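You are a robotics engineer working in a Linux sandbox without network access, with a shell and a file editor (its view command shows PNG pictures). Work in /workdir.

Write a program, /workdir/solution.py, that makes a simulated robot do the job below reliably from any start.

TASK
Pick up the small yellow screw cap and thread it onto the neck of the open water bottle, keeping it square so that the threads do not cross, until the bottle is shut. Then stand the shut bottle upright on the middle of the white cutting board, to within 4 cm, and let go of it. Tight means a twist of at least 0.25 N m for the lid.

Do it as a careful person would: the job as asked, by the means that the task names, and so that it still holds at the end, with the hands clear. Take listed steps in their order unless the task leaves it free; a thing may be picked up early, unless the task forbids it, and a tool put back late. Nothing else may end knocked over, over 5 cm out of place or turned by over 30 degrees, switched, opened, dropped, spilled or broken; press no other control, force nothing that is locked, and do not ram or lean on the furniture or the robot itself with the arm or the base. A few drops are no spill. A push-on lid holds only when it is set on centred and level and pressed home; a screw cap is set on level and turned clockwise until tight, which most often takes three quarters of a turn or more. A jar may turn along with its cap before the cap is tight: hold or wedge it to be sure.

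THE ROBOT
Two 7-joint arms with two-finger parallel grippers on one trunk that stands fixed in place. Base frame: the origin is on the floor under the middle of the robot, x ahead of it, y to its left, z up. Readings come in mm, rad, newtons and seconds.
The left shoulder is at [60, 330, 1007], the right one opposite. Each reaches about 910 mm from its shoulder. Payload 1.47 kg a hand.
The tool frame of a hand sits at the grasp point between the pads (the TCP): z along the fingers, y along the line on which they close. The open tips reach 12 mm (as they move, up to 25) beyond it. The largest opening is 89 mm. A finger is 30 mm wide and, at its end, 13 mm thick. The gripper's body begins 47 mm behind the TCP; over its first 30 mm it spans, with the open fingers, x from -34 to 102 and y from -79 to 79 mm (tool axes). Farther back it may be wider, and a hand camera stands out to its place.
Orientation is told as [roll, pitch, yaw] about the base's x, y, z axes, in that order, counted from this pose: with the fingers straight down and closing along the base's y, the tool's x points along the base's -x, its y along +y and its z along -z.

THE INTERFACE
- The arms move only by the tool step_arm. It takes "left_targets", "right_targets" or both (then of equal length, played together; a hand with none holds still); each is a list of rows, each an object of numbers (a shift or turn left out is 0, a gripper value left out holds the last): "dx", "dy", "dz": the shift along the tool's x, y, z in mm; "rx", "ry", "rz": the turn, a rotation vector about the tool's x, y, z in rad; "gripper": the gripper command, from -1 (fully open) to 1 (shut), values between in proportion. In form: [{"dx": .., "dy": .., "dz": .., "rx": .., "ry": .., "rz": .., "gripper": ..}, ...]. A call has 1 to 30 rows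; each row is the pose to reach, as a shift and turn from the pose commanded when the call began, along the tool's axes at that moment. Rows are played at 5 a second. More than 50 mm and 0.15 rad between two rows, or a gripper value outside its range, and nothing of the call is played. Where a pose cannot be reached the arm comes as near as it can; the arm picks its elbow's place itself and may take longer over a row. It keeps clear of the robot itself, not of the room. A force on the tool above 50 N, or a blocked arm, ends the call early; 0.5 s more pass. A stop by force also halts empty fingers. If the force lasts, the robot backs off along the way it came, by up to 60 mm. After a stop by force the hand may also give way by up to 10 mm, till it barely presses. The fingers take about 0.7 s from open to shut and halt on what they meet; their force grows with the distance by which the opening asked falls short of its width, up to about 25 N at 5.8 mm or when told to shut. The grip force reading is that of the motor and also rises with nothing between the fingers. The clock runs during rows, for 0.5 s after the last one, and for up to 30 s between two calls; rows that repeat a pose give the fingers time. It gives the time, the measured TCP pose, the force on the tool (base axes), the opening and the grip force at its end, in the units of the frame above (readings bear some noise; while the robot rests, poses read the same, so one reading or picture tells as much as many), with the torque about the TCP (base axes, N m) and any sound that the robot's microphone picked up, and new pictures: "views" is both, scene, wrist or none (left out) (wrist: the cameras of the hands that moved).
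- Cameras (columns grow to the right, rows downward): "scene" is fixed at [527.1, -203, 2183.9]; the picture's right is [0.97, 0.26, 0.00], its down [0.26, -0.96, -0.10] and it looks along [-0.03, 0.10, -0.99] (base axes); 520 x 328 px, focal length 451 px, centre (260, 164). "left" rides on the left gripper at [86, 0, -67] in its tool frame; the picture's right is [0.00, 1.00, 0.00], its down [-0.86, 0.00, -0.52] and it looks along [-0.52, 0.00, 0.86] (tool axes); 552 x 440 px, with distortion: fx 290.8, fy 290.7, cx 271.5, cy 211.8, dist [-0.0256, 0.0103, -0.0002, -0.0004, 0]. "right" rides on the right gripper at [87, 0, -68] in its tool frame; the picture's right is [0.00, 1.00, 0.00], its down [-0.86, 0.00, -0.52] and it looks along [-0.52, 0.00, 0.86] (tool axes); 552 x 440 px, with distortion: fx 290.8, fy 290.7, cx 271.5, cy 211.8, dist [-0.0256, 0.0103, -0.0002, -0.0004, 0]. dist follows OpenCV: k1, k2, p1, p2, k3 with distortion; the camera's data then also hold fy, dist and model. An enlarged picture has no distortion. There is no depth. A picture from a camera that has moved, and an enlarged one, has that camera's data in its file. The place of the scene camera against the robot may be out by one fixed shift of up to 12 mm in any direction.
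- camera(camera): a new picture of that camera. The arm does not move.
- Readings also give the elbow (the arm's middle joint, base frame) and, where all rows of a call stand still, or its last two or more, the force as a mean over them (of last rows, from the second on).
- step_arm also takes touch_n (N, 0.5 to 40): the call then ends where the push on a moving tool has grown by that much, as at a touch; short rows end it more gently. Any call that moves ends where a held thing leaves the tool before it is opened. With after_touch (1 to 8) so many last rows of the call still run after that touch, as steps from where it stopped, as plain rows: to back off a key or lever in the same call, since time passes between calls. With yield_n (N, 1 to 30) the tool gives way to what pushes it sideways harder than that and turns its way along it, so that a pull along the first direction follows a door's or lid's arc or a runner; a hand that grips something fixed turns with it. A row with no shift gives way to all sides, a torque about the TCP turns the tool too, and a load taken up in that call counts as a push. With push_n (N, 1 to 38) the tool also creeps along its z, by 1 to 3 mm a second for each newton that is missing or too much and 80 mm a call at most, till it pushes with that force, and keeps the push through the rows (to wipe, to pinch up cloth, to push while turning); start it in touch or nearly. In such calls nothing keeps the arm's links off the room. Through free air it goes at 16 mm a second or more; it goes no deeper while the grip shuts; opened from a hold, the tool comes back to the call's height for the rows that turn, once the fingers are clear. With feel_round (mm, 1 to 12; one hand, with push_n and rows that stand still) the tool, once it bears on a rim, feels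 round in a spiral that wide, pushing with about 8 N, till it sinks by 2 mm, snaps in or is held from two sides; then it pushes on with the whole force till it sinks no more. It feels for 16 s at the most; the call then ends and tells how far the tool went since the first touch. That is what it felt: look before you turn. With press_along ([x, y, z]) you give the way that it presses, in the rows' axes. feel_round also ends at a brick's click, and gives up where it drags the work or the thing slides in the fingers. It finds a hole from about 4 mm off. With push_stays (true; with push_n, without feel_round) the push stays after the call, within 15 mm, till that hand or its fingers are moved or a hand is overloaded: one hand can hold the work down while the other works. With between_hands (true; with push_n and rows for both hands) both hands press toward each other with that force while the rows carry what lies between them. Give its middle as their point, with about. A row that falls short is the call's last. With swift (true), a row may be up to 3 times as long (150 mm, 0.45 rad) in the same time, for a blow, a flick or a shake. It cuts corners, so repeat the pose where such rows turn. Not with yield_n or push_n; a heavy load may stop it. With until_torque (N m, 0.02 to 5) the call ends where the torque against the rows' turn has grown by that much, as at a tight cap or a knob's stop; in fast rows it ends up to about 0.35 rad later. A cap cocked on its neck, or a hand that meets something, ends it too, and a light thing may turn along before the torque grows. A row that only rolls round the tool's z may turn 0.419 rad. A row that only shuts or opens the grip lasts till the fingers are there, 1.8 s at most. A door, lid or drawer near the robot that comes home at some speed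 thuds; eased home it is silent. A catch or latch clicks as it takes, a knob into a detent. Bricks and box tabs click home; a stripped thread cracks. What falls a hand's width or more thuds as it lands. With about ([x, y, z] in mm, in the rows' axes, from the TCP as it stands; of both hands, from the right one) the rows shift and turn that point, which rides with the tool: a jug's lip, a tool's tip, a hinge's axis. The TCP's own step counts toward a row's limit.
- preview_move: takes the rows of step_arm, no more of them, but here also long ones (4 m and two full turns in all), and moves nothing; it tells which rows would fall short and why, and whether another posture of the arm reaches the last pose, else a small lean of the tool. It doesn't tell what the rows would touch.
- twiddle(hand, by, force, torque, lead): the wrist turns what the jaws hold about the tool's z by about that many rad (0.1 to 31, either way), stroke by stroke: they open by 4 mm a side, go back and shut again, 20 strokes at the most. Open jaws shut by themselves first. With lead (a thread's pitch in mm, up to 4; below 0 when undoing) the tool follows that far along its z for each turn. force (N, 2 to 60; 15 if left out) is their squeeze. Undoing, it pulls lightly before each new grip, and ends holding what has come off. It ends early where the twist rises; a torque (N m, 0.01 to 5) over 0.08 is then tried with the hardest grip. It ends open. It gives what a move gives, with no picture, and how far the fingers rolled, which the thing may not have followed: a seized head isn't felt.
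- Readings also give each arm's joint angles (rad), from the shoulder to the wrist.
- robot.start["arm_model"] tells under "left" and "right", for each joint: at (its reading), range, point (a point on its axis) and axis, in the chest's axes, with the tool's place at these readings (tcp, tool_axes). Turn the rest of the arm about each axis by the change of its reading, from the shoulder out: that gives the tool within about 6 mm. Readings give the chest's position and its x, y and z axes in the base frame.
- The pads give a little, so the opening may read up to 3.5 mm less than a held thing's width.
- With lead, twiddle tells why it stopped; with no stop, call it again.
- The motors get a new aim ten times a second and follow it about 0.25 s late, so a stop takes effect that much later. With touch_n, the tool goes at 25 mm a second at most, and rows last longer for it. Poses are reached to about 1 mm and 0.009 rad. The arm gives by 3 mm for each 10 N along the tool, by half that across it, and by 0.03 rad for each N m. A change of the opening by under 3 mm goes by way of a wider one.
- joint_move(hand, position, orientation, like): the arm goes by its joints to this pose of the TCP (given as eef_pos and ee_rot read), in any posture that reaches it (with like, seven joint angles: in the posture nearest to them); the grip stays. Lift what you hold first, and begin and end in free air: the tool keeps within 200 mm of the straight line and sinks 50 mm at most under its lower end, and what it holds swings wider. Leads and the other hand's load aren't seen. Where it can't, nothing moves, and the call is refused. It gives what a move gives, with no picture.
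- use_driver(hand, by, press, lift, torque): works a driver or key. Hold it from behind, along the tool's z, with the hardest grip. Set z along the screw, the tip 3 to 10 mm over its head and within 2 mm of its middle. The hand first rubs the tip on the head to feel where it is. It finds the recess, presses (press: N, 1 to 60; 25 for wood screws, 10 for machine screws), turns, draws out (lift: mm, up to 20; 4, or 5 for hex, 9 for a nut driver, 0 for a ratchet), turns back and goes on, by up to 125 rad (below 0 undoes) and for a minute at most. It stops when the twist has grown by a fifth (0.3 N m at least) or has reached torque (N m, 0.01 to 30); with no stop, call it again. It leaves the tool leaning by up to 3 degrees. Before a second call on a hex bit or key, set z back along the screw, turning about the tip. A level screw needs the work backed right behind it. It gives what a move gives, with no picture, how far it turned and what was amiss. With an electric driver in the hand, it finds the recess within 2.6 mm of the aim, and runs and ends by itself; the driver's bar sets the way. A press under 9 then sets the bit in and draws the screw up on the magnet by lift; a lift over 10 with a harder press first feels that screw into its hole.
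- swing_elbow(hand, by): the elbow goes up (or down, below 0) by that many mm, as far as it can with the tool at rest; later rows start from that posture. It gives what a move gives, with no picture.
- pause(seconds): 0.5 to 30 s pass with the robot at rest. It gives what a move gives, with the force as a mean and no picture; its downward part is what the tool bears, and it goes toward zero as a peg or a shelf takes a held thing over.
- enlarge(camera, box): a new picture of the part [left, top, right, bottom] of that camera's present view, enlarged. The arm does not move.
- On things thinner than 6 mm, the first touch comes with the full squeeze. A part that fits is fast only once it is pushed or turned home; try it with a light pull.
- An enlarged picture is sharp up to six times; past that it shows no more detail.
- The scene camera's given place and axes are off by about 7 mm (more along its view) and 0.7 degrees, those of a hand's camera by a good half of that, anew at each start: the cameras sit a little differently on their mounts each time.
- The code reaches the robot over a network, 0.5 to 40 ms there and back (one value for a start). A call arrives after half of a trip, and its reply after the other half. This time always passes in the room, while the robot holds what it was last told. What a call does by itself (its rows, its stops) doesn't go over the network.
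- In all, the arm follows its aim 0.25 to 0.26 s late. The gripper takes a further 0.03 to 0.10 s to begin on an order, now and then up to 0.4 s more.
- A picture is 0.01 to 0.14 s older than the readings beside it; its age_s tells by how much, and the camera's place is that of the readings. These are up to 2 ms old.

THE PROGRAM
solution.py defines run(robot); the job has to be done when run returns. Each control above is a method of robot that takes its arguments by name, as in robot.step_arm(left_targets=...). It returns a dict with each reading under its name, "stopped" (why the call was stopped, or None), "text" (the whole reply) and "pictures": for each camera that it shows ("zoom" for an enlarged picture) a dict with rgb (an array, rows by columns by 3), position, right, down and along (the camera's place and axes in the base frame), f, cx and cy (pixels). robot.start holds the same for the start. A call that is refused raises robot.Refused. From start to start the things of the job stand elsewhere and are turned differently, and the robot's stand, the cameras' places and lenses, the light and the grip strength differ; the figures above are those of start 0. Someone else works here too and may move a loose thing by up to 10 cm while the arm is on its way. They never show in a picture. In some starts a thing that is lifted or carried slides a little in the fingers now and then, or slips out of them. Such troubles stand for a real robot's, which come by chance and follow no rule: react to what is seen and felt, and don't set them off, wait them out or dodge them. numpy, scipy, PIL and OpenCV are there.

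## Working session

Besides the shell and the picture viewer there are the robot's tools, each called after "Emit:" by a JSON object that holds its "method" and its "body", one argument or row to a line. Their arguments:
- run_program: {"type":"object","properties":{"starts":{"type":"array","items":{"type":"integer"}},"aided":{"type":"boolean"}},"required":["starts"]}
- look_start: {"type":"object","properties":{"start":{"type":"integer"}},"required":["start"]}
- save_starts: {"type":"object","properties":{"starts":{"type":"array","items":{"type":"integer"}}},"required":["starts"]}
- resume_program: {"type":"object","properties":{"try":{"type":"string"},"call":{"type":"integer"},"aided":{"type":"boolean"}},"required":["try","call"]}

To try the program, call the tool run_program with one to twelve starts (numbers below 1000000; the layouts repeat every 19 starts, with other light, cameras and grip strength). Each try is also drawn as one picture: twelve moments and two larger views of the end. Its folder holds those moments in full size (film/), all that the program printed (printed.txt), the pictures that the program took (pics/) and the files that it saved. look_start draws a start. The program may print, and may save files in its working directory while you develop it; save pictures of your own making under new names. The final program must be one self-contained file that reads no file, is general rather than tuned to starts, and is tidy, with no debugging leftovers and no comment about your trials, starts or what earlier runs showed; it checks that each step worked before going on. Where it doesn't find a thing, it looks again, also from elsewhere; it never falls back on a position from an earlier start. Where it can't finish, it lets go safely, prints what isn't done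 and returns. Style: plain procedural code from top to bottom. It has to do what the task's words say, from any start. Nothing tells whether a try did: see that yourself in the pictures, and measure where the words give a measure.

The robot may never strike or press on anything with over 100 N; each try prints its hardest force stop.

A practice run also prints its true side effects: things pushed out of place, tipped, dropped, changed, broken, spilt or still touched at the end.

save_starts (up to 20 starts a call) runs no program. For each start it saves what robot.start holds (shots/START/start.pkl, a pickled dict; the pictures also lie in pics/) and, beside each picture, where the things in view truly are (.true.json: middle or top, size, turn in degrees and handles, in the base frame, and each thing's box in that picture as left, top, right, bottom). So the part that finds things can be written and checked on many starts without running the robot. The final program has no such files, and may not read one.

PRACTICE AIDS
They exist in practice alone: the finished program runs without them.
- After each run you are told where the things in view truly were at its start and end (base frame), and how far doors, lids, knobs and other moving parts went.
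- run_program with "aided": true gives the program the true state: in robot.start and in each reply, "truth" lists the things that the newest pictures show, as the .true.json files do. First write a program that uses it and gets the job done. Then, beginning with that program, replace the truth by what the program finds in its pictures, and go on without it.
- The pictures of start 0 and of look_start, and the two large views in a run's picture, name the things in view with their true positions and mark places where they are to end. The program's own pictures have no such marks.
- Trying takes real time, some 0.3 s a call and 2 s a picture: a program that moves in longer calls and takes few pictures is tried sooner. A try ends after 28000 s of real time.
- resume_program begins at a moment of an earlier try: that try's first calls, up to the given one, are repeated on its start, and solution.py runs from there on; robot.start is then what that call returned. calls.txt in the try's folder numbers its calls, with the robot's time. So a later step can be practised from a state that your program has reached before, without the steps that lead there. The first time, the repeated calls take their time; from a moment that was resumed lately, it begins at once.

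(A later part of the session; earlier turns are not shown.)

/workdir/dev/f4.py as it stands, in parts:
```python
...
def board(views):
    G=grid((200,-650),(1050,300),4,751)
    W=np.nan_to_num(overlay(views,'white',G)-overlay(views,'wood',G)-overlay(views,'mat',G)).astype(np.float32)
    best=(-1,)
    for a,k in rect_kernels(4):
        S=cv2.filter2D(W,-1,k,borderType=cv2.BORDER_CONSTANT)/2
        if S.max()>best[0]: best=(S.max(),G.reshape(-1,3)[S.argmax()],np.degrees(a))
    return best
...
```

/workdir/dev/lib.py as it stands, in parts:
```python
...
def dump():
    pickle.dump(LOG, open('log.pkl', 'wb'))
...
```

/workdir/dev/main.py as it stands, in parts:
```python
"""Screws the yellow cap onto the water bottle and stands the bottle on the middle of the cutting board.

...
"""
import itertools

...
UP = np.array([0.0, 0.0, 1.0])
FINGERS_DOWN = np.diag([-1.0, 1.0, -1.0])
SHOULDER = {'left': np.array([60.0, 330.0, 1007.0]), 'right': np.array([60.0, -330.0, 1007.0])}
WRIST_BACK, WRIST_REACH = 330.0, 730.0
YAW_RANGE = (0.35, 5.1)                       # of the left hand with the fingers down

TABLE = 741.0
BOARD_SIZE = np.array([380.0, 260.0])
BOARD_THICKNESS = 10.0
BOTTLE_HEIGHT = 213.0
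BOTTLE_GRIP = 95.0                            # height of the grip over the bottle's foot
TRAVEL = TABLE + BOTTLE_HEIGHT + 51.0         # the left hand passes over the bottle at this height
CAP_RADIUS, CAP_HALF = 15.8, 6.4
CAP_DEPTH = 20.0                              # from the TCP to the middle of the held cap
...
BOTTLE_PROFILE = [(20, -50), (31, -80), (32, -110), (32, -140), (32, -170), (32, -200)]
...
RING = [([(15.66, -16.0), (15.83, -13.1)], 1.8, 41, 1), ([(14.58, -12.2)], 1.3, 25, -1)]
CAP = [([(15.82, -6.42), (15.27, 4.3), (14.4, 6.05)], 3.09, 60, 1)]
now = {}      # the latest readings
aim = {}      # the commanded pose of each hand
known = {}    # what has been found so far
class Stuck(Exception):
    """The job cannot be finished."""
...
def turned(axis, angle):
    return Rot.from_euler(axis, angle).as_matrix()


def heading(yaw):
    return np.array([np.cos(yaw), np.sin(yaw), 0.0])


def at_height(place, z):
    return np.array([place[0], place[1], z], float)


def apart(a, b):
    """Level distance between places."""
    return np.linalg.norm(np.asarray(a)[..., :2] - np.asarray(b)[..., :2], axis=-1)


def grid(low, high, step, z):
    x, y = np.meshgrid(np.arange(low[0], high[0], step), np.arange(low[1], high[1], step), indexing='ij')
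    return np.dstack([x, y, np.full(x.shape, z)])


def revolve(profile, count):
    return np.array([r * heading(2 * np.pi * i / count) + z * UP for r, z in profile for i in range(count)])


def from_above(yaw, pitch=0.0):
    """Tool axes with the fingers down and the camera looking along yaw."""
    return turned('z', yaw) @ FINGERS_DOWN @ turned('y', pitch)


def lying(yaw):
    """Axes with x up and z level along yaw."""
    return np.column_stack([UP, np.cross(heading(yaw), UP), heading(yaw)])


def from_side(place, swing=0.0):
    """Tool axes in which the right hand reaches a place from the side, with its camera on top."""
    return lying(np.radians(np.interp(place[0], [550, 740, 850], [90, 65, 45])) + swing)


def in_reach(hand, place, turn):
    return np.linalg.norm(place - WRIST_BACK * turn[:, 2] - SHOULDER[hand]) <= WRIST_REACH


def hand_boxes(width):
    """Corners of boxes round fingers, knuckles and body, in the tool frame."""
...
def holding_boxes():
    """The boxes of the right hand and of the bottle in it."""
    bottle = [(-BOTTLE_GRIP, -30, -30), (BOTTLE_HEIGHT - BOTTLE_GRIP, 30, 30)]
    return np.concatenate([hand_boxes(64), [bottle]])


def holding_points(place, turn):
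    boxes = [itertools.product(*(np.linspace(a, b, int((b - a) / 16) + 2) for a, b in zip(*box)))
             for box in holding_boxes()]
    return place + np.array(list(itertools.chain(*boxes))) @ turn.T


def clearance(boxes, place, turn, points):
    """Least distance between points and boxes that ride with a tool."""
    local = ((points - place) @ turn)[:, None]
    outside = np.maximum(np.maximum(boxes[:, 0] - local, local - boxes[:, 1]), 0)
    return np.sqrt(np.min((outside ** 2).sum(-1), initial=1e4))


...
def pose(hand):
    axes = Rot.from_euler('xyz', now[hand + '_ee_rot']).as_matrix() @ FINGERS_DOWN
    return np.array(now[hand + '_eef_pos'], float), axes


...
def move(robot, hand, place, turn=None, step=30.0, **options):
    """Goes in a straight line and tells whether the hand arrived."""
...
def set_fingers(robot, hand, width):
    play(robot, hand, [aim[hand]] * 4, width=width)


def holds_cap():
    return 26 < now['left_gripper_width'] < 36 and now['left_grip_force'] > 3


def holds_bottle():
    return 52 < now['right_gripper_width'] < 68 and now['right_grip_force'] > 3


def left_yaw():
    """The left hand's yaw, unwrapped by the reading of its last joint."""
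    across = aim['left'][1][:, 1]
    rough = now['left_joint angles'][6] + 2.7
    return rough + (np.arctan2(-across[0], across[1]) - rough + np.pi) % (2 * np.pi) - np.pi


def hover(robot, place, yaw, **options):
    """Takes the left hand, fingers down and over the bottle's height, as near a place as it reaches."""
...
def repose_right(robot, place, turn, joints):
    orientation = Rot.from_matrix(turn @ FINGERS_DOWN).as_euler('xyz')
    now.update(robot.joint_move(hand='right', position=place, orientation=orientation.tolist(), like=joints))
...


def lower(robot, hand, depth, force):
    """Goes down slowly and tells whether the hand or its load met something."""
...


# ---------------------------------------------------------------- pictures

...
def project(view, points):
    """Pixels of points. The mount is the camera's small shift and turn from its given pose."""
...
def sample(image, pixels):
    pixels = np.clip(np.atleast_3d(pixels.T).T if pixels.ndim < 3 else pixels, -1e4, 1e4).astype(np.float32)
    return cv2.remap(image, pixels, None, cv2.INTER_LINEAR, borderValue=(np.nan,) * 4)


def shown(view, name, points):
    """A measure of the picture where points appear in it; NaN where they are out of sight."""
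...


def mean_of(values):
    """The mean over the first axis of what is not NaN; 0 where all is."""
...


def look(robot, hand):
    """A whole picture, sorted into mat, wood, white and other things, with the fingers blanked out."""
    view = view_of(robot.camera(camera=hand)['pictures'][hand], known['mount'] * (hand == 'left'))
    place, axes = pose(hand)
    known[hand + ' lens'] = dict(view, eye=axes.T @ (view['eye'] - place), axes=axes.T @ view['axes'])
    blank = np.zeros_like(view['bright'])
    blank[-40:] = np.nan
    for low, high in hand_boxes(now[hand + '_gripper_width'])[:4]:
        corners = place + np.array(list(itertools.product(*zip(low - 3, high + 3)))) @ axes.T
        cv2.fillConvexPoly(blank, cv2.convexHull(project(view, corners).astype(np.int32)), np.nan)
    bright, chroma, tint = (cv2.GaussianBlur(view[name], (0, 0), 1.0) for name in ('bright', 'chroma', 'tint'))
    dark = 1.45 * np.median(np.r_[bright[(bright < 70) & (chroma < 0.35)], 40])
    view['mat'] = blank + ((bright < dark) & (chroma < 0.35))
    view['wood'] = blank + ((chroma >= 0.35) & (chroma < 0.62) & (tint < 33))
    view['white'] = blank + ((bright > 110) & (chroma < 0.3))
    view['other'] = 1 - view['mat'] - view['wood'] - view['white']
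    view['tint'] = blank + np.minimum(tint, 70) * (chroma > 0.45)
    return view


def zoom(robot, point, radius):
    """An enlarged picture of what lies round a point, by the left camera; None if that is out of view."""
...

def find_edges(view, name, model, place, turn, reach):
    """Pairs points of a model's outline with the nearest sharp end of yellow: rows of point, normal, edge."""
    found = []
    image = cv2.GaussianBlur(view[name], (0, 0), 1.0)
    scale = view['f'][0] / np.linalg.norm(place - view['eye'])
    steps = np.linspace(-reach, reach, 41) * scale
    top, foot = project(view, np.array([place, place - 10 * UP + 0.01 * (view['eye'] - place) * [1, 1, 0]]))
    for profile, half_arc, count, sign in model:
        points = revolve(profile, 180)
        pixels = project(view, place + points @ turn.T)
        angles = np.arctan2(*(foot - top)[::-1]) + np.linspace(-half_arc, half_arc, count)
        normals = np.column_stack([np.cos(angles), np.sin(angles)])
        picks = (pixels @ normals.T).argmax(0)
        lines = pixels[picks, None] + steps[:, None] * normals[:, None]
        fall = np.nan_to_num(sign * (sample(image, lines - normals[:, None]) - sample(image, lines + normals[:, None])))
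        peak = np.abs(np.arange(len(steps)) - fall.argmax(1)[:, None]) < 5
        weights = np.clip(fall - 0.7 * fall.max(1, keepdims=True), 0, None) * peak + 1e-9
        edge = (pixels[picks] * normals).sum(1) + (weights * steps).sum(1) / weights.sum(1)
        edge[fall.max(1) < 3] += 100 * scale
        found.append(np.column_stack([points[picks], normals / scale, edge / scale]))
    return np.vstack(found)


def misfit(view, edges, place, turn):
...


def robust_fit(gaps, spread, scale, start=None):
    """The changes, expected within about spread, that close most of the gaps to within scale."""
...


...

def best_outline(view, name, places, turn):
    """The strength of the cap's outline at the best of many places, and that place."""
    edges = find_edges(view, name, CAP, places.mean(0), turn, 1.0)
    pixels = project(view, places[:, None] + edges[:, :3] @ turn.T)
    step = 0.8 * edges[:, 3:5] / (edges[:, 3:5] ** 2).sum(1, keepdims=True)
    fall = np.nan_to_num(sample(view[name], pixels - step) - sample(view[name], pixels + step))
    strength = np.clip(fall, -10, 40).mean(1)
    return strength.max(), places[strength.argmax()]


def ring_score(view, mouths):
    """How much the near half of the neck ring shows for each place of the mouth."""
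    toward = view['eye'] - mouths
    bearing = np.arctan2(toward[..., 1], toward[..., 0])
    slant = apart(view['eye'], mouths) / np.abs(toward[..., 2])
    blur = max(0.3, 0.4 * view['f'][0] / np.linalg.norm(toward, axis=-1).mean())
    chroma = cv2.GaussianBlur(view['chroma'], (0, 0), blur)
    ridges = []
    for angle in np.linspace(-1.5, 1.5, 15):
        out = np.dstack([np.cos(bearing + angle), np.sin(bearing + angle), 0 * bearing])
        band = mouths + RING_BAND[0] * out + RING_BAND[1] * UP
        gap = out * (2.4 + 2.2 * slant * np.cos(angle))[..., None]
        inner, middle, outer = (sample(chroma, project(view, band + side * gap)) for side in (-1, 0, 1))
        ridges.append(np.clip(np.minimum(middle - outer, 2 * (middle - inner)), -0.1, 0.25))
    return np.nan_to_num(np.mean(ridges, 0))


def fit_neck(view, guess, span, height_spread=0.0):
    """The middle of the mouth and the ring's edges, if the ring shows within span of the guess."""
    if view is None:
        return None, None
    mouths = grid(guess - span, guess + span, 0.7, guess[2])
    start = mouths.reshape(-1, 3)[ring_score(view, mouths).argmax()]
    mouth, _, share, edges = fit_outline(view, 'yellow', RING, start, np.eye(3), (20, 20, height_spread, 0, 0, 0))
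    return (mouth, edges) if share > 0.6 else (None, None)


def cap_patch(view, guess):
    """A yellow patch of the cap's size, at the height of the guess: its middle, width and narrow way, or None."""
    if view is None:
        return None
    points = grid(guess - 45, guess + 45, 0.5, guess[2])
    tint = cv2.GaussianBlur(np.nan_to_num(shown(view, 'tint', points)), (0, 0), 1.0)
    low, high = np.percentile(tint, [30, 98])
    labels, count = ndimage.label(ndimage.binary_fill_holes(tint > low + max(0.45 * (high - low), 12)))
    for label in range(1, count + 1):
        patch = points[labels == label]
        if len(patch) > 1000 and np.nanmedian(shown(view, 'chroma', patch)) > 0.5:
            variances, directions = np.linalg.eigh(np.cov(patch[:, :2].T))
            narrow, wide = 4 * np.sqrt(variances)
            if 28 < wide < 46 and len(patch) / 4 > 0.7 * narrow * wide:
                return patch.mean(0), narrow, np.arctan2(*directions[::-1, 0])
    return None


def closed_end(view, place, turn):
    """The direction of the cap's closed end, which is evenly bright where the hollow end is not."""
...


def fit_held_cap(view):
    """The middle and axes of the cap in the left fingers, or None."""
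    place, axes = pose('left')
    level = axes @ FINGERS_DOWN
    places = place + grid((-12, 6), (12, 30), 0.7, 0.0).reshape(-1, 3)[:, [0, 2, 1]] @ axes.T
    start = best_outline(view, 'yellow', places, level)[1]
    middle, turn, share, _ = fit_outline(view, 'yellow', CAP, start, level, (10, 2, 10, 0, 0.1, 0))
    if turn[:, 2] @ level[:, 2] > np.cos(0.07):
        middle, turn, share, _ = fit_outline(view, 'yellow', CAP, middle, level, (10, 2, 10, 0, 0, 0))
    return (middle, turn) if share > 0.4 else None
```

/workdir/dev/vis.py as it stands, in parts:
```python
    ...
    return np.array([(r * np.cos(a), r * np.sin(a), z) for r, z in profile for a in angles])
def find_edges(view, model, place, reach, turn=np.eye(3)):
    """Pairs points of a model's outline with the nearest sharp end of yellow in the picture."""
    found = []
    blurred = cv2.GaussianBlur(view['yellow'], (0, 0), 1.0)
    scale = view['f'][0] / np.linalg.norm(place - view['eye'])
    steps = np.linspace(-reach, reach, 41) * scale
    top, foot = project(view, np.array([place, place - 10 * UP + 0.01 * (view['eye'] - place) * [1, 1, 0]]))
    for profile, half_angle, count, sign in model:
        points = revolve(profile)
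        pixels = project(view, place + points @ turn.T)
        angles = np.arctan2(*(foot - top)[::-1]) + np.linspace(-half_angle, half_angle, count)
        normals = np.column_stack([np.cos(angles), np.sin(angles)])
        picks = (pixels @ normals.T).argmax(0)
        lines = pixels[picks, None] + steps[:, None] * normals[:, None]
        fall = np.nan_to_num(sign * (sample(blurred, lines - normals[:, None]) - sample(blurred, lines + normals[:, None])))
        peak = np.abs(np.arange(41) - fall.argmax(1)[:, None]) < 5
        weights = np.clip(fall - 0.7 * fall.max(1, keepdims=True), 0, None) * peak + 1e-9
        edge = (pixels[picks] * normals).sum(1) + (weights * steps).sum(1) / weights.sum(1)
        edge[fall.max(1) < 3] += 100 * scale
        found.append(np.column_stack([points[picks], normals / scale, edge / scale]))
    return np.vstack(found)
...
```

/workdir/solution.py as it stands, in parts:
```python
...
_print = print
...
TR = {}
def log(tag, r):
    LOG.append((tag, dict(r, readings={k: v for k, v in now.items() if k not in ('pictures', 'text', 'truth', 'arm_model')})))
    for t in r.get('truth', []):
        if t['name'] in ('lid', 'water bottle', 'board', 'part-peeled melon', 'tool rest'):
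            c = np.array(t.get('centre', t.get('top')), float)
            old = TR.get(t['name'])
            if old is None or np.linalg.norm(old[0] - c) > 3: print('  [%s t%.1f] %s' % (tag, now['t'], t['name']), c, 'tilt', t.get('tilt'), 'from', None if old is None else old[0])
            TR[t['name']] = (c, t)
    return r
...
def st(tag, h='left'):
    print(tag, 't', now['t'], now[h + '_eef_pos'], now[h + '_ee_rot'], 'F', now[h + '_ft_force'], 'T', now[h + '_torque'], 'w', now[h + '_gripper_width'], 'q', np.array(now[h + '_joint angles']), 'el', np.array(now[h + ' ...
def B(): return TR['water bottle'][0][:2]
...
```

View /workdir/pics/m.png

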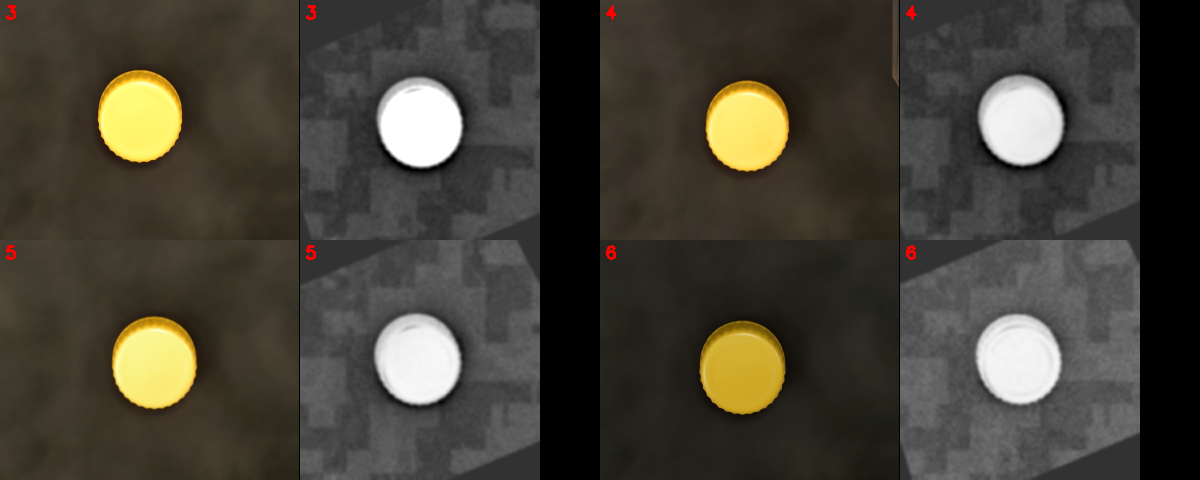

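```bash
cd /workdir/dev; python - <<'E'
s=open('main.py').read()
s=s.replace("patch)) > 0.5:","patch)) > 0.25:").replace("np.minimum(tint, 70) * (chroma > 0.45)","np.minimum(tint, 70) * (chroma > 0.3)")
a=s.index('def best_outline'); b=s.index('def ring_score')
s=s[:a]+s[b:]
s=s.replace("""    start = best_outline(view, 'yellow', places, level)[1]
    middle, turn, share, _ = fit_outline(view, 'yellow', CAP, start, level,""","""    edges = find_edges(view, CAP, places.mean(0), level, 1.0)
    pixels = project(view, places[:, None] + edges[:, :3] @ level.T)
    step = 0.8 * edges[:, 3:5] / (edges[:, 3:5] ** 2).sum(1, keepdims=True)
    fall = np.nan_to_num(sample(view['yellow'], pixels - step) - sample(view['yellow'], pixels + step))
    start = places[np.clip(fall, -10, 40).mean(1).argmax()]
    middle, turn, share, _ = fit_outline(view, CAP, start, level,""")
s=s.replace("view, 'yellow', ","view, ").replace("view, name, model","view, model").replace("image = cv2.GaussianBlur(view[name], (0, 0), 1.0)\n    scale","image = cv2.GaussianBlur(view['yellow'], (0, 0), 1.0)\n    scale")
s=s.replace("""    pixels = np.clip(np.atleast_3d(pixels.T).T if pixels.ndim < 3 else pixels, -1e4, 1e4).astype(np.float32)
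    return cv2.remap(image, pixels, None, cv2.INTER_LINEAR, borderValue=(np.nan,) * 4)""","""    return ndimage.map_coordinates(image, [pixels[..., 1], pixels[..., 0]], order=1, cval=np.nan)""")
s+='''

# ---------------------------------------------------------------- the table and what stands on it

TABLE_STEP = 4.0
TABLE_GRID = grid((200, -620), (1000, 560), TABLE_STEP, TABLE)


def overlay(views, name, points):
    return mean_of([shown(view, name, points) for view in views])


def hull(mask):
    """The convex hull of the broad parts of a mask."""
    cells = np.argwhere(ndimage.binary_opening(mask, iterations=5))[:, ::-1].astype(np.int32)
    filled = np.zeros(mask.shape, np.uint8)
    return (cv2.fillConvexPoly(filled, cv2.convexHull(cells), 1) if len(cells) else filled) > 0


def beyond_board(offsets, yaw):
    """How far places, given from the board's middle, lie outside its edge."""
    return (np.abs(offsets @ turned('z', yaw))[..., :2] - BOARD_SIZE / 2).max(-1)


def on_board(points):
    if known['board'] is None:
        return np.zeros(points.shape[:-1], bool)
    return beyond_board(points - known['board'], known['board yaw']) < 0


def ground_height(points):
    return TABLE + BOARD_THICKNESS * on_board(points)


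def spot_board(views):
    """Notes the board if its outline shows: white within, wood or mat without."""
    points = TABLE_GRID + BOARD_THICKNESS * UP
    white = overlay(views, 'white', points) - overlay(views, 'wood', points) - overlay(views, 'mat', points)
    offsets, best = grid((-260, -260), (261, 261), TABLE_STEP, 0.0), 0.8
    for yaw in np.radians(np.arange(0, 180, 2)):
        beyond = beyond_board(offsets, yaw)
        kernel = -np.sign(beyond) * (np.abs(beyond) < 25)
        score = cv2.filter2D(white, -1, kernel / (kernel > 0).sum(), borderType=cv2.BORDER_CONSTANT)
        if score.max() > best:
            best, known['board'], known['board yaw'] = score.max(), points.reshape(-1, 3)[score.argmax()], yaw
    return best > 0.8


def spot_obstacles(views, mat):
    """Points over the mat through which no picture shows the ground."""
    points = np.vstack([TABLE_GRID[::2, ::2][mat[::2, ::2]] + rise * UP for rise in range(24, 130, 14)])
    seen = []
    for view in views:
        ray = points - view['eye']
        behind = view['eye'] + ray * (TABLE + BOARD_THICKNESS - view['eye'][2]) / ray[:, 2:]
        seen.append(shown(view, 'other', points) + shown(view, 'white', points) * ~on_board(behind))
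    return points[(np.isfinite(seen).sum(0) >= 2) & (mean_of(seen) > 0.9)]


def bottle_score(view, mouths):
    """How much the bottle's grey body, with plain ground on both sides, shows for each place of the mouth."""
    across = np.cross(view['eye'] - mouths, UP)
    across /= np.linalg.norm(across, axis=-1, keepdims=True) + 1e-6
    body = view['other'] + 0.5 * view['white'] - 0.4
    score = 0
    for (radius, height), side in itertools.product(BOTTLE_PROFILE, (-1, 1)):
        for image, beyond, weight in ((body, -8, 0.5), (body, -20, 0.5), (view['other'], 8, -1)):
            pixels = project(view, mouths + height * UP + side * (radius + beyond) * across)
            score = score + weight * np.nan_to_num(sample(image, pixels))
    return score / (2 * len(BOTTLE_PROFILE)) + 2 * ring_score(view, mouths)


def cap_score(view, places):
    """How much a small yellow patch shows at each place."""
    inner, outer = (np.array([shown(view, 'tint', places + offset) for offset in revolve([(radius, 0)], count)])
                    for radius, count in ((5, 4), (29, 12)))
    return inner.mean(0) - np.sort(np.nan_to_num(outer, nan=25), 0)[-3]


def peaks(places, score, least):
    """The few best places that lie well apart."""
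    found = []
    while len(found) < 4 and np.max(score, initial=least) > least:
        found.append(places[score.argmax()])
        score = np.where(apart(places, found[-1]) < 40, least, score)
    return found


def survey(robot, attempt):
    """Looks over the table, from other places at each attempt. Notes the board, the free mat, what stands
    in the way and where bottle and cap may be. Tells whether the board showed."""
    shift = np.array([(0, 0, 0), (70, 90, -40), (-30, -70, -20)][attempt % 3])
    views = []
    if not holds_bottle():
        repose_right(robot, [380, -190, 1180] + shift * [1, -1, 1], FINGERS_DOWN, RIGHT_DOWN)
        views.append(look(robot, 'right'))
        repose_right(robot, np.array([480, -400, 1130]), lying(np.pi / 2), RIGHT_LEVEL)
    for place, yaw in (((380, 190, 1180), 0.0), ((400, -20, 1170), 0.0), ((540, 170, 1170), 3.5)):
        hover(robot, place + shift, yaw, width=89)
        views.append(look(robot, 'left'))
    board_seen = spot_board(views)
    table = hull(overlay(views, 'wood', TABLE_GRID) > 0.4)
    mat = table & (overlay(views, 'mat', TABLE_GRID) > 0.6)
    known['room'] = TABLE_STEP * ndimage.distance_transform_edt(ndimage.binary_closing(mat, iterations=1))
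    known['obstacles'] = spot_obstacles(views, ndimage.binary_dilation(hull(mat), iterations=8))
    feet = TABLE_GRID[ndimage.binary_erosion(table, iterations=3) | on_board(TABLE_GRID)]
    feet[:, 2] = ground_height(feet)
    mouths, middles = feet + BOTTLE_HEIGHT * UP, feet + 12 * UP
    known['bottle guesses'] = peaks(mouths, sum(bottle_score(view, mouths) for view in views), 0.4)
    scores = [cap_score(view, middles) for view in views]
    known['cap guesses'] = peaks(middles, mean_of(scores) + np.nan_to_num(scores).max(0), 30)
    return board_seen
'''
s=s.replace("out = np.dstack([np.cos(bearing + angle), np.sin(bearing + angle), 0 * bearing])","out = np.stack([np.cos(bearing + angle), np.sin(bearing + angle), 0 * bearing], -1)")
s=s.replace("""YAW_RANGE = (0.35, 5.1) ""","""RIGHT_DOWN = [1.0, -0.5, -0.3, 1.9, -0.2, 1.7, -2.4]      # postures of the right arm: fingers down
RIGHT_LEVEL = [0.3, 0.6, -0.4, 2.0, 1.8, 1.6, -2.7]       # and fingers level
YAW_RANGE = (0.35, 5.1) """)
open('main.py','w').write(s)
E
cat > steps.py <<'E'


# ---------------------------------------------------------------- the bottle

def calibrate(robot, guess):
    """Looks at the neck from four sides. Fits the left camera's mount and gives the mouth's middle, or None."""
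    sights, mouth = [], guess
    for rise, yaw in ((95, 3.5), (0, 0.4), (0, 2.5), (0, 4.6)):
        hover(robot, at_height(mouth, TRAVEL + rise), yaw)
        view = zoom(robot, mouth - 12 * UP, 40 if not sights else 32)
        seen, edges = fit_neck(view, at_height(mouth, guess[2]), 20, height_spread=8)
        if seen is not None:
            sights.append((view, edges))
            mouth = at_height(seen, guess[2])
        elif not sights and rise == 0:
            return None
    if len(sights) < 2:
        return None

    def gaps(x):
        return np.concatenate([misfit(dict(view, mount=x[:6]), edges, mouth + x[6:], np.eye(3))
                               for view, edges in sights])
    change = np.zeros(9)
    for scale in (3.0, 0.7, 0.15):
        change = robust_fit(gaps, np.array([3, 3, 6, 0.005, 0.005, 0.005, 50, 50, 0.3]), scale, change)
    if np.mean(np.abs(gaps(change)) < 0.3) < 0.6:
        return None
    known['mount'] = change[:6]
    return mouth + change[6:]


def see_mouth(robot, guess):
    """The middle of the open mouth, as the left camera shows it near the guess, or None."""
    return fit_neck(zoom(robot, guess - 12 * UP, 32), guess, 12)[0]


def obstacles(*clear_of):
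    """The points that stand in the way, without those that belong to the things at the given places."""
    points = known['obstacles']
    for place in clear_of:
        points = points[apart(points, place) > 45]
    return points


def forget_bottle(mouth):
    known['obstacles'] = known['obstacles'][apart(known['obstacles'], mouth) > 62]


def grasp_bottle(robot, mouth, watched):
    """Grips the bottle from the right. If watched, the left camera sees to it that it stands still meanwhile."""
    forget_bottle(mouth)
    grip = mouth + (BOTTLE_GRIP - BOTTLE_HEIGHT) * UP
    turn = max((from_side(grip, swing) for swing in (0, -0.25, 0.25, -0.5)), key=lambda axes: min(
        15, *(clearance(hand_boxes(89), grip - gap * axes[:, 2], axes, obstacles()) for gap in (0, 80, 160))))
    along = turn[:, 2]
    going = move(robot, 'right', at_height(grip - 170 * along, 1060), turn, width=89)
    going = going and move(robot, 'right', grip - 170 * along + 110 * UP)
    for gap, nearer in ((170, 170), (170, 100), (100, 55), (55, 0)):
        if going and watched:
            seen = see_mouth(robot, mouth)
            going = seen is not None and apart(seen, mouth) < 4
        going = going and move(robot, 'right', grip - nearer * along, touch_n=6)
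    if going:
        set_fingers(robot, 'right', 0)
    if not holds_bottle():
        leave_bottle(robot)
    known['mouth'] = mouth
    return holds_bottle()


def leave_bottle(robot):
    """Opens the right hand, draws it back and raises it."""
    set_fingers(robot, 'right', 89)
    place, turn = aim['right']
    if place[2] < 1000:
        move(robot, 'right', place - 100 * turn[:, 2], step=15)
        move(robot, 'right', at_height(aim['right'][0], 1150))


def take_bottle(robot):
    """Finds the open bottle and grips it."""
    for attempt in range(4):
        survey(robot, attempt)
        for guess in known['bottle guesses']:
            mouth = calibrate(robot, guess)
            if mouth is not None:
                if grasp_bottle(robot, mouth, watched=True):
                    return
                break
    raise Stuck('the bottle could not be found and gripped')


def carry_bottle(robot, goal, points):
    """Carries the bottle low, yet over the points, and sets it down at the goal. Tells whether it is still held."""
    start, first = aim['right']
    last = from_side(goal)
    swing = Rot.from_matrix(first.T @ last).as_rotvec()
    way = [(start + s * (at_height(goal, start[2]) - start), first @ Rot.from_rotvec(s * swing).as_matrix())
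           for s in np.linspace(0.1, 1, 16)]
    rise = max(0.0, ground_height(goal) - ground_height(start))
    lift = next((lift for lift in (25 + rise, 60, 95) if all(
        clearance(holding_boxes(), place + lift * UP, turn, points) > 12 for place, turn in way)), 135)
    if move(robot, 'right', start + lift * UP, step=8):
        move(robot, 'right', at_height(goal, start[2] + lift), last, step=15)
    if holds_bottle():
        move(robot, 'right', aim['right'][0] - (lift - rise - 22) * UP, touch_n=3)
        lower(robot, 'right', 40, 2.5)
    known['mouth'] = at_height(aim['right'][0], ground_height(aim['right'][0]) + BOTTLE_HEIGHT)
    return holds_bottle()


def free_spots(room):
    """The places on the mat with that much bare mat all round, where both hands can work."""
    spots = TABLE_GRID[::3, ::3][known['room'][::3, ::3] > room]
    return spots[(apart(spots, SHOULDER['left']) < 600) & (spots[:, 0] > 380)]


def make_room(robot, cap, fits):
    """Moves the bottle to the nearest free spot at which fits(points of hand and bottle) holds."""
    place, points = aim['right'][0], obstacles()
    spots = free_spots(42)
    spots = spots[(spots[:, 0] < 620) & (spots[:, 1] < 280)]
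    for spot in spots[np.argsort(apart(spots, place))]:
        grip = at_height(spot, place[2])
        if clearance(holding_boxes(), grip, from_side(grip), points) > 15 and fits(holding_points(grip, from_side(grip))):
            hover(robot, at_height(known['mouth'], TRAVEL + 60), left_yaw())
            if not carry_bottle(robot, spot, np.vstack([points, cap + revolve([(16, 16)], 8)])):
                leave_bottle(robot)
                take_bottle(robot)
            return True
    return False


# ---------------------------------------------------------------- the cap

def cap_grips(middle, end, others):
    """Ways to grip the cap, best first, as (clearance, yaw, pitch, place of the cap in the tool frame).
    A leaning grip with the closed end toward the camera lets the hand tip the cap by a quarter turn."""
    if abs(end[2]) > 0.7:
        yaws = np.arange(*YAW_RANGE, 0.2)
        leans = [(0.0, (0, 0, CAP_DEPTH)), (LEAN, (3, 0, 25)), (-LEAN, (-3, 0, 25))]
        leans = leans if end[2] > 0 else [leans[1], leans[0], leans[2]]
        options = [(rank, yaw, *lean) for rank, lean in enumerate(leans) for yaw in yaws]
    else:
        yaw = np.arctan2(-end[1], -end[0])
        leans = [(LEAN, (-11, 0, 21.3)), (0.0, (0, 0, 14)), (-LEAN, (11, 0, 21.3))]
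        options = [(rank + 3 * flip, (yaw + np.pi * flip + 0.5) % (2 * np.pi) - 0.5, *lean)
                   for rank, lean in enumerate(leans) for flip in (0, 1)]
    points = np.vstack([obstacles(middle), others])
    points = points[apart(points, middle) < 260]
    grips = []
    for rank, yaw, pitch, held in options:
        turn = from_above(yaw, pitch)
        place = middle - turn @ held
        if 0 < yaw < YAW_RANGE[1] + 0.2 and in_reach('left', at_height(place, TRAVEL), turn):
            room = min(clearance(hand_boxes(50), place + rise * UP, turn, points) for rise in (0, 50, 100))
            if room > 10:
                grips.append((min(room, 35) - 100 * rank, yaw, pitch, np.array(held)))
    return [grip[1:] for grip in sorted(grips, key=lambda grip: -grip[0])]


def examine_cap(robot, guess):
    """Looks closely at a place. Gives the middle of the cap there and the direction of its closed end, or None."""
    toward = known['mouth'] - guess
    hover(robot, at_height(guess, TRAVEL), np.clip(np.arctan2(toward[1], toward[0]) % (2 * np.pi), *YAW_RANGE), width=89)
    view = zoom(robot, guess, 45)
    patch = cap_patch(view, guess)
    if patch is None:
        return None
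    middle, narrow, yaw = patch
    turn, rise = (np.eye(3), CAP_HALF) if narrow > 28 else (lying(yaw), CAP_RADIUS)
    ray = middle - view['eye']
    middle = middle + ray * (ground_height(middle) + rise - middle[2]) / ray[2]
    if narrow <= 28:
        ends = [(middle - 130 * heading(angle), angle) for angle in (yaw % np.pi, yaw % np.pi + np.pi)]
        place, angle = max(ends, key=lambda end: min(apart(end[0], known['mouth']), 130) - apart(end[0], SHOULDER['left']) / 4)
        hover(robot, at_height(place, TRAVEL), np.clip(angle, *YAW_RANGE))
        view = zoom(robot, middle, 45)
        if cap_patch(view, middle) is None:
            return None
    return middle, closed_end(view, middle, turn)


def pick_cap(robot, middle, yaw, pitch, held):
    """Grips the cap, after a last look just above it, and lifts it. Tells whether it is held."""
    turn = from_above(yaw, pitch)
    place = middle - turn @ held
    hover(robot, at_height(place, TRAVEL), yaw, width=50)
    if move(robot, 'left', at_height(place, TRAVEL), turn) and move(robot, 'left', place + 35 * UP, touch_n=6):
        patch = cap_patch(zoom(robot, middle, 45), middle)
        if patch is not None and apart(patch[0], middle) < 8:
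            place = patch[0] - turn @ held
            move(robot, 'left', place + 35 * UP)
            move(robot, 'left', place, step=4, touch_n=4)
            if aim['left'][0][2] < place[2] + 3:
                set_fingers(robot, 'left', 0)
            if not holds_cap():
                set_fingers(robot, 'left', 50)
    move(robot, 'left', at_height(aim['left'][0], TRAVEL))
    return holds_cap()


def put_cap(robot, pitch, held):
    """Sets the held cap down on a free spot of the mat, with the hand at that pitch. Gives the spot or None."""
    points = np.vstack([obstacles(), holding_points(*aim['right'])])
    spots, options = free_spots(45), []
    for spot, yaw in itertools.product(spots[np.argsort(apart(spots, (470, 250)))][::3], (1.9, 2.4, 1.4)):
        turn = from_above(yaw, pitch)
        place = spot + CAP_RADIUS * UP - turn @ held
        room = min(clearance(hand_boxes(50), spot + 20 * UP, from_above(yaw, LEAN), points),
                   *(clearance(hand_boxes(50), place + rise * UP, turn, points) for rise in (0, 80)))
        if in_reach('left', place, turn):
            options.append((room, spot, yaw, place, turn))
            if room > 45:
                break
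    if not options:
        return None
    _, spot, yaw, place, turn = max(options, key=lambda option: option[0])
    if hover(robot, at_height(place, TRAVEL), yaw) and move(robot, 'left', place + 160 * UP, turn):
        if move(robot, 'left', place + 12 * UP, touch_n=6):
            lower(robot, 'left', 32, 2)
    if aim['left'][0][2] < place[2] + 10 or not holds_cap():
        set_fingers(robot, 'left', 46)
    move(robot, 'left', at_height(aim['left'][0], place[2] + 160), step=15)
    move(robot, 'left', at_height(aim['left'][0], TRAVEL), from_above(yaw))
    return spot + 12 * UP


def fetch_cap(robot, guesses):
    """Takes the cap from one of the places, turning it right way up first if need be. Tells whether it is held."""
    for _ in range(6):
        cap = next(filter(None, (examine_cap(robot, guess) for guess in guesses)), None)
        if cap is None:
            return False
        middle, end = cap

        def plain_grip(others):
            return any(pitch == (0 if end[2] > 0.7 else LEAN) for _, pitch, _ in cap_grips(middle, end, others))
        if not plain_grip(holding_points(*aim['right'])) and plain_grip(np.empty((0, 3))):
            make_room(robot, middle, plain_grip)
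        grips = cap_grips(middle, end, holding_points(*aim['right']))
        if not grips or not pick_cap(robot, middle, *grips[0]):
            return False
        yaw, pitch, held = grips[0]
        if end[2] > 0.7 and pitch == 0:
            return True
        tipping = pitch == LEAN and (end[2] < -0.7 or end @ heading(yaw) < -0.7)
        spot = put_cap(robot, pitch + tipping * np.pi / 2, held)
        if spot is None:
            raise Stuck('there is no free spot on which to turn the cap over')
        guesses = [spot]
    return False


def work_yaw():
    """The left hand's yaw at the neck: its camera then sees the neck against the right hand."""
    along = aim['right'][1][:, 2]
    return min(np.arctan2(along[1], along[0]) + np.pi, 4.7)


def seat_cap(robot):
    """Lines the held cap up with the neck, sets it on level and lets go. Tells whether it went on."""
    hover(robot, at_height(known['mouth'], TRAVEL), work_yaw())
    for _ in range(3):
        seen = see_mouth(robot, known['mouth']) if holds_cap() else None
        if seen is not None:
            break
        hover(robot, at_height(known['mouth'] + 20 * heading(_ * 2.0), TRAVEL + 30), work_yaw() - 1)
    for attempt in range(4):
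        for gap in (20, 11, 11):
            if not holds_cap():
                return False
            view = zoom(robot, known['mouth'] + 5 * UP, 38)
            held, mouth = fit_held_cap(view), fit_neck(view, known['mouth'], 8)[0]
            if held is None or mouth is None:
                continue
            known['mouth'], (middle, turn), (place, axes) = mouth, held, pose('left')
            level = Rot.align_vectors([UP], [turn[:, 2]])[0].as_matrix() if turn[:, 2] @ -axes[:, 2] < 0.999 else np.eye(3)
            offset = level @ (middle - place)
            move(robot, 'left', mouth + gap * UP - offset + aim['left'][0] - place, level @ aim['left'][1], step=5)
        lower(robot, 'left', 18, 3)
        if holds_cap() and pose('left')[0][2] + offset[2] < known['mouth'][2] + 2.5:
            set_fingers(robot, 'left', 46)
            return True
        move(robot, 'left', aim['left'][0] + 14 * UP, step=5)
    return False


def cap_rise(robot):
    """How far the middle of the cap on the neck is over the mouth; None if no cap is there."""
    mouth = known['mouth']
    view = zoom(robot, mouth, 32)
    if view is None or np.nanmedian(shown(view, 'tint', mouth + revolve([(4, 6), (8, 6)], 12))) < 30:
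        return None
    fits = [fit_outline(view, CAP, mouth + rise * UP, np.eye(3), (0.3, 0.3, 5, 0, 0, 0)) for rise in (-3, 0, 3, 6)]
    return max(fits, key=lambda fit: fit[2])[0][2] - mouth[2]


def tighten_cap(robot):
    """Turns the cap that sits on the neck until it is tight. Tells whether it ran home on its thread."""
    move(robot, 'left', known['mouth'] + CAP_DEPTH * UP, from_above(work_yaw()), step=5)
    loose = cap_rise(robot)
    if loose is None or loose > 3:
        return False
    rolled = 0.0
    for _ in range(2):
        now.update(robot.twiddle(hand='left', by=9, force=20, torque=0.45, lead=3))
        aim['left'] = pose('left')
        rolled += abs(float(re.search(r'fingers rolled: (\S+)', now['text']).group(1)))
        if 'twist' in (now['stopped'] or ''):
            break
    tight = 'twist' in (now['stopped'] or '')
    wind = move(robot, 'left', known['mouth'] + CAP_DEPTH * UP, from_above(work_yaw()), step=5)
    shut = cap_rise(robot)
    print('loose', loose, 'shut', shut, 'rolled', rolled, tight)
    if tight and rolled > 2.5 and shut is not None and shut < loose - 1:
        return True
    now.update(robot.twiddle(hand='left', by=-rolled - 0.5, force=20, lead=-3))
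    aim['left'] = pose('left')
    return False


def shut_bottle(robot):
    guesses = known['cap guesses']
    for attempt in range(6):
        if not holds_cap() and not fetch_cap(robot, guesses):
            survey(robot, attempt)
            guesses = known['cap guesses']
        elif seat_cap(robot) and tighten_cap(robot):
            set_fingers(robot, 'left', 89)
            hover(robot, np.array([380.0, 190.0, 1180.0]), 0.0)
            return
        else:
            guesses = []
    raise Stuck('the cap could not be screwed on')


def stand_on_board(robot):
    for attempt in range(4):
        if known['board'] is not None and holds_bottle():
            carry_bottle(robot, known['board'], obstacles())
        leave_bottle(robot)
        if survey(robot, attempt) and known['bottle guesses']:
            mouth = known['bottle guesses'][0]
            print('final', mouth, known['board'])
            if apart(mouth, known['board']) < 22:
                return
            grasp_bottle(robot, mouth, watched=False)
    raise Stuck('the bottle could not be stood on the middle of the board')


def run(robot):
    now.update(robot.start)
    aim.update(left=pose('left'), right=pose('right'))
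    known.update(mount=np.zeros(6), board=None)
    try:
        take_bottle(robot)
        shut_bottle(robot)
        stand_on_board(robot)
        print('The bottle is shut and stands on the middle of the board.')
    except (Stuck, robot.Refused) as trouble:
        print('Not done:', trouble)
E
sed -i 's/^import itertools$/import itertools\nimport re/; s/^CAP_DEPTH = 20.0 .*/&\nLEAN = np.radians(-25)                        # pitch of a grip from which the hand can tip the cap/' main.py
cat main.py steps.py > prog.py; rm main.py steps.py
cat > tail.py <<'E'


import pickle, warnings, functools, traceback, time as _t
np.set_printoptions(precision=2, suppress=True, linewidth=220)
LOG = []; _f = open('dbg.txt', 'w'); _print = print; _depth = [0]; TR = {}
def note(*a): _print('  ' * _depth[0], *a, file=_f, flush=True)
def print(*a): note(*a); _print(*a)
def _short(x):
    if isinstance(x, dict): return 'view'
    if isinstance(x, np.ndarray): return str(x).replace('\n', '') if x.size <= 9 else 'arr%s' % (x.shape,)
    if isinstance(x, (list, tuple)): return '(' + ', '.join(_short(y) for y in x[:4]) + (', ..%d' % len(x) if len(x) > 4 else '') + ')'
    if isinstance(x, float): return '%.2f' % x
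    return str(x)[:40]
def _trace(name, enter=True):
    fn = globals()[name]
    def w(*a, **k):
        args = [x for x in a if not isinstance(x, Spy)]
        if enter: note('>', name, _short(args), 't%.0f' % now.get('t', 0)); _depth[0] += 1
        try: r = fn(*a, **k)
        finally: _depth[0] -= enter
        note('<', name, _short(r))
        if name == 'survey': note('  board', known['board'], 'bottle', _short(known['bottle guesses']), 'cap', _short(known['cap guesses']), 'obst', len(known['obstacles'])); LOG.append(('known', {k: v for k, v in known.items() if 'lens' not in k}))
        if name == 'calibrate': note('  mount', known['mount'][:3], np.degrees(known['mount'][3:]))
        return r
    globals()[name] = w
class Spy:
    def __init__(s, r): s.r = r; s.start = r.start; s.Refused = r.Refused; s.n = 0
    def __getattr__(s, name):
        def call(**k):
            r = getattr(s.r, name)(**k); s.n += 1
            if r.get('pictures'): LOG.append(('%s%d' % (name, s.n), dict(pictures=r['pictures'], truth=r.get('truth', []), mount=known['mount'].copy(), mouth=known.get('mouth'), by=[f.name for f in traceback.extract_stack()[-7:-1] if f.name != 'w'], readings={k: v for k, v in now.items() if k not in ('pictures', 'text', 'truth', 'arm_model')})))
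            for t in r.get('truth', []):
                if t['name'] in ('lid', 'water bottle', 'board', 'part-peeled melon', 'tool rest'):
                    c = np.array(t.get('centre', t.get('top')), float); old = TR.get(t['name'])
                    if old is None or np.linalg.norm(old - c) > 2.5: note('  [true]', t['name'], c, 'tilt', t.get('tilt')); TR[t['name']] = c
            snd = [l[:100] for l in r['text'].split('\n') if 'sound' in l or 'fingers rolled' in l]
            h = 'right' if 'right_targets' in k or k.get('hand') == 'right' else 'left'
            if r.get('stopped') or snd: note('  #%d' % s.n, name, h, r.get(h + '_eef_pos'), 'w', r.get(h + '_gripper_width'), 'F', r.get(h + '_ft_force'), (r['stopped'] or '')[:90], snd)
            return r
        return call
_play = play
def play(robot, hand, poses, width=None, **o):
    ok = _play(robot, hand, poses, width, **o)
    if not ok and not now['stopped']: note('  #%d SHORT' % robot.n, hand, poses[-1][0], pose(hand)[0], 'q', np.array(now[hand + '_joint angles']))
    return ok
_fo = fit_outline
def fit_outline(view, model, *a):
    r = _fo(view, model, *a); note('  fit', 'ring' if model is RING else 'cap', r[0], 'tilt%.1f' % np.degrees(np.arccos(min(1, r[1][2, 2]))), 'share %.2f' % r[2]); return r
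for _n in 'survey calibrate grasp_bottle carry_bottle make_room examine_cap pick_cap put_cap fetch_cap seat_cap tighten_cap leave_bottle'.split(): _trace(_n)
for _n in 'cap_patch cap_rise lower'.split(): _trace(_n, False)
_run = run
def run(robot):
    try: _run(Spy(robot))
    except Exception: print(traceback.format_exc()[-700:])
    finally: note('end t', now['t']); pickle.dump(LOG, open('log.pkl', 'wb'))
E
cat > mk.sh <<'E'
cd /workdir/dev; cat prog.py tail.py > ../solution.py; python -m pyflakes prog.py 2>/dev/null; python -c "import ast;ast.parse(open('../solution.py').read())"; wc -l prog.py
E
sh mk.sh
```

```text
863 prog.py
```

Emit:
{"method": "run_program", "body": {
  "starts": [0,2,4],
  "aided": true
}}

```text
start 0: the program ran to its end; ended at 373 s after 159 calls; force stops 0; side effects: none; picture: runs/018_start0/film.png
truly, at the start (base frame, mm): water bottle middle [432.0, -178.0, 846.0], turned 11.0 degrees; board top [741.0, -221.0, 751.0], turned -5.0 degrees; lid middle [650.0, 100.0, 748.0], turned -180.0 degrees
truly, at the end (base frame, mm): water bottle middle [744.0, -217.0, 857.0], turned -12.0 degrees; board top [741.0, -221.0, 751.0], turned -5.0 degrees; lid middle [744.0, -217.0, 961.0], turned 112.0 degrees; part-peeled melon middle [784.0, 155.0, 794.0], turned 157.0 degrees
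solution.py:882: UserWarning: Gimbal lock detected. Setting third angle to zero since it is not possible to uniquely determine all angles.
  try: r = fn(*a, **k)
loose -0.2883691719646322 shut -3.2602902587656217 rolled 4.573 True
Not done: the bottle could not be stood on the middle of the board

start 2: the program ran to its end; ended at 331 s after 137 calls; force stops 0; side effects: none; picture: runs/018_start2/film.png
truly, at the start (base frame, mm): water bottle middle [468.0, 145.0, 848.0], turned -97.0 degrees; board top [734.0, -250.0, 751.0], turned 165.0 degrees
truly, at the end (base frame, mm): water bottle middle [729.0, -251.0, 857.0], turned -128.0 degrees; board top [734.0, -250.0, 751.0], turned 165.0 degrees; lid middle [729.0, -251.0, 961.0], turned -77.0 degrees; part-peeled melon middle [686.0, 160.0, 794.0], turned 157.0 degrees; tool rest middle [691.0, -29.0, 761.0], turned -179.0 degrees
solution.py:882: UserWarning: Gimbal lock detected. Setting third angle to zero since it is not possible to uniquely determine all angles.
  try: r = fn(*a, **k)
loose -1.085310169883087 shut -3.9752012145034996 rolled 4.59 True
final [636. 172. 954.] [ 728. -252.  751.]
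final [636. 172. 954.] [ 728. -252.  751.]
Not done: the bottle could not be stood on the middle of the board

start 4: the program ran to its end; ended at 263 s after 123 calls; force stops 0; side effects: bottle is still touched; picture: runs/018_start4/film.png
truly, at the start (base frame, mm): water bottle middle [466.0, 245.0, 848.0], turned 103.0 degrees; board top [720.0, -169.0, 751.0], turned -180.0 degrees
truly, at the end (base frame, mm): water bottle middle [453.0, 150.0, 849.0], turned 105.0 degrees; board top [720.0, -169.0, 751.0], turned -180.0 degrees; lid middle [453.0, 150.0, 955.0], turned 11.0 degrees; peel crumb middle [591.0, 272.0, 743.0], turned 160.0 degrees; part-peeled melon middle [734.0, 205.0, 794.0], turned 157.0 degrees; tool rest middle [741.0, 22.0, 761.0], turned -179.0 degrees; lead sleeve middle [595.0, 433.0, 745.0], turned -177.0 degrees; data lead plug middle [656.0, 395.0, 745.0], turned -179.0 degrees; red lead middle [635.0, 430.0, 745.0]; power lead plug middle [673.0, 418.0, 745.0], turned 157.0 degrees; data lead middle [586.0, 531.0, 744.0]; plastic board middle [720.0, -169.0, 745.0], turned -180.0 degrees
solution.py:882: UserWarning: Gimbal lock detected. Setting third angle to zero since it is not possible to uniquely determine all angles.
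  try: r = fn(*a, **k)
Not done: the cap could not be screwed on
```

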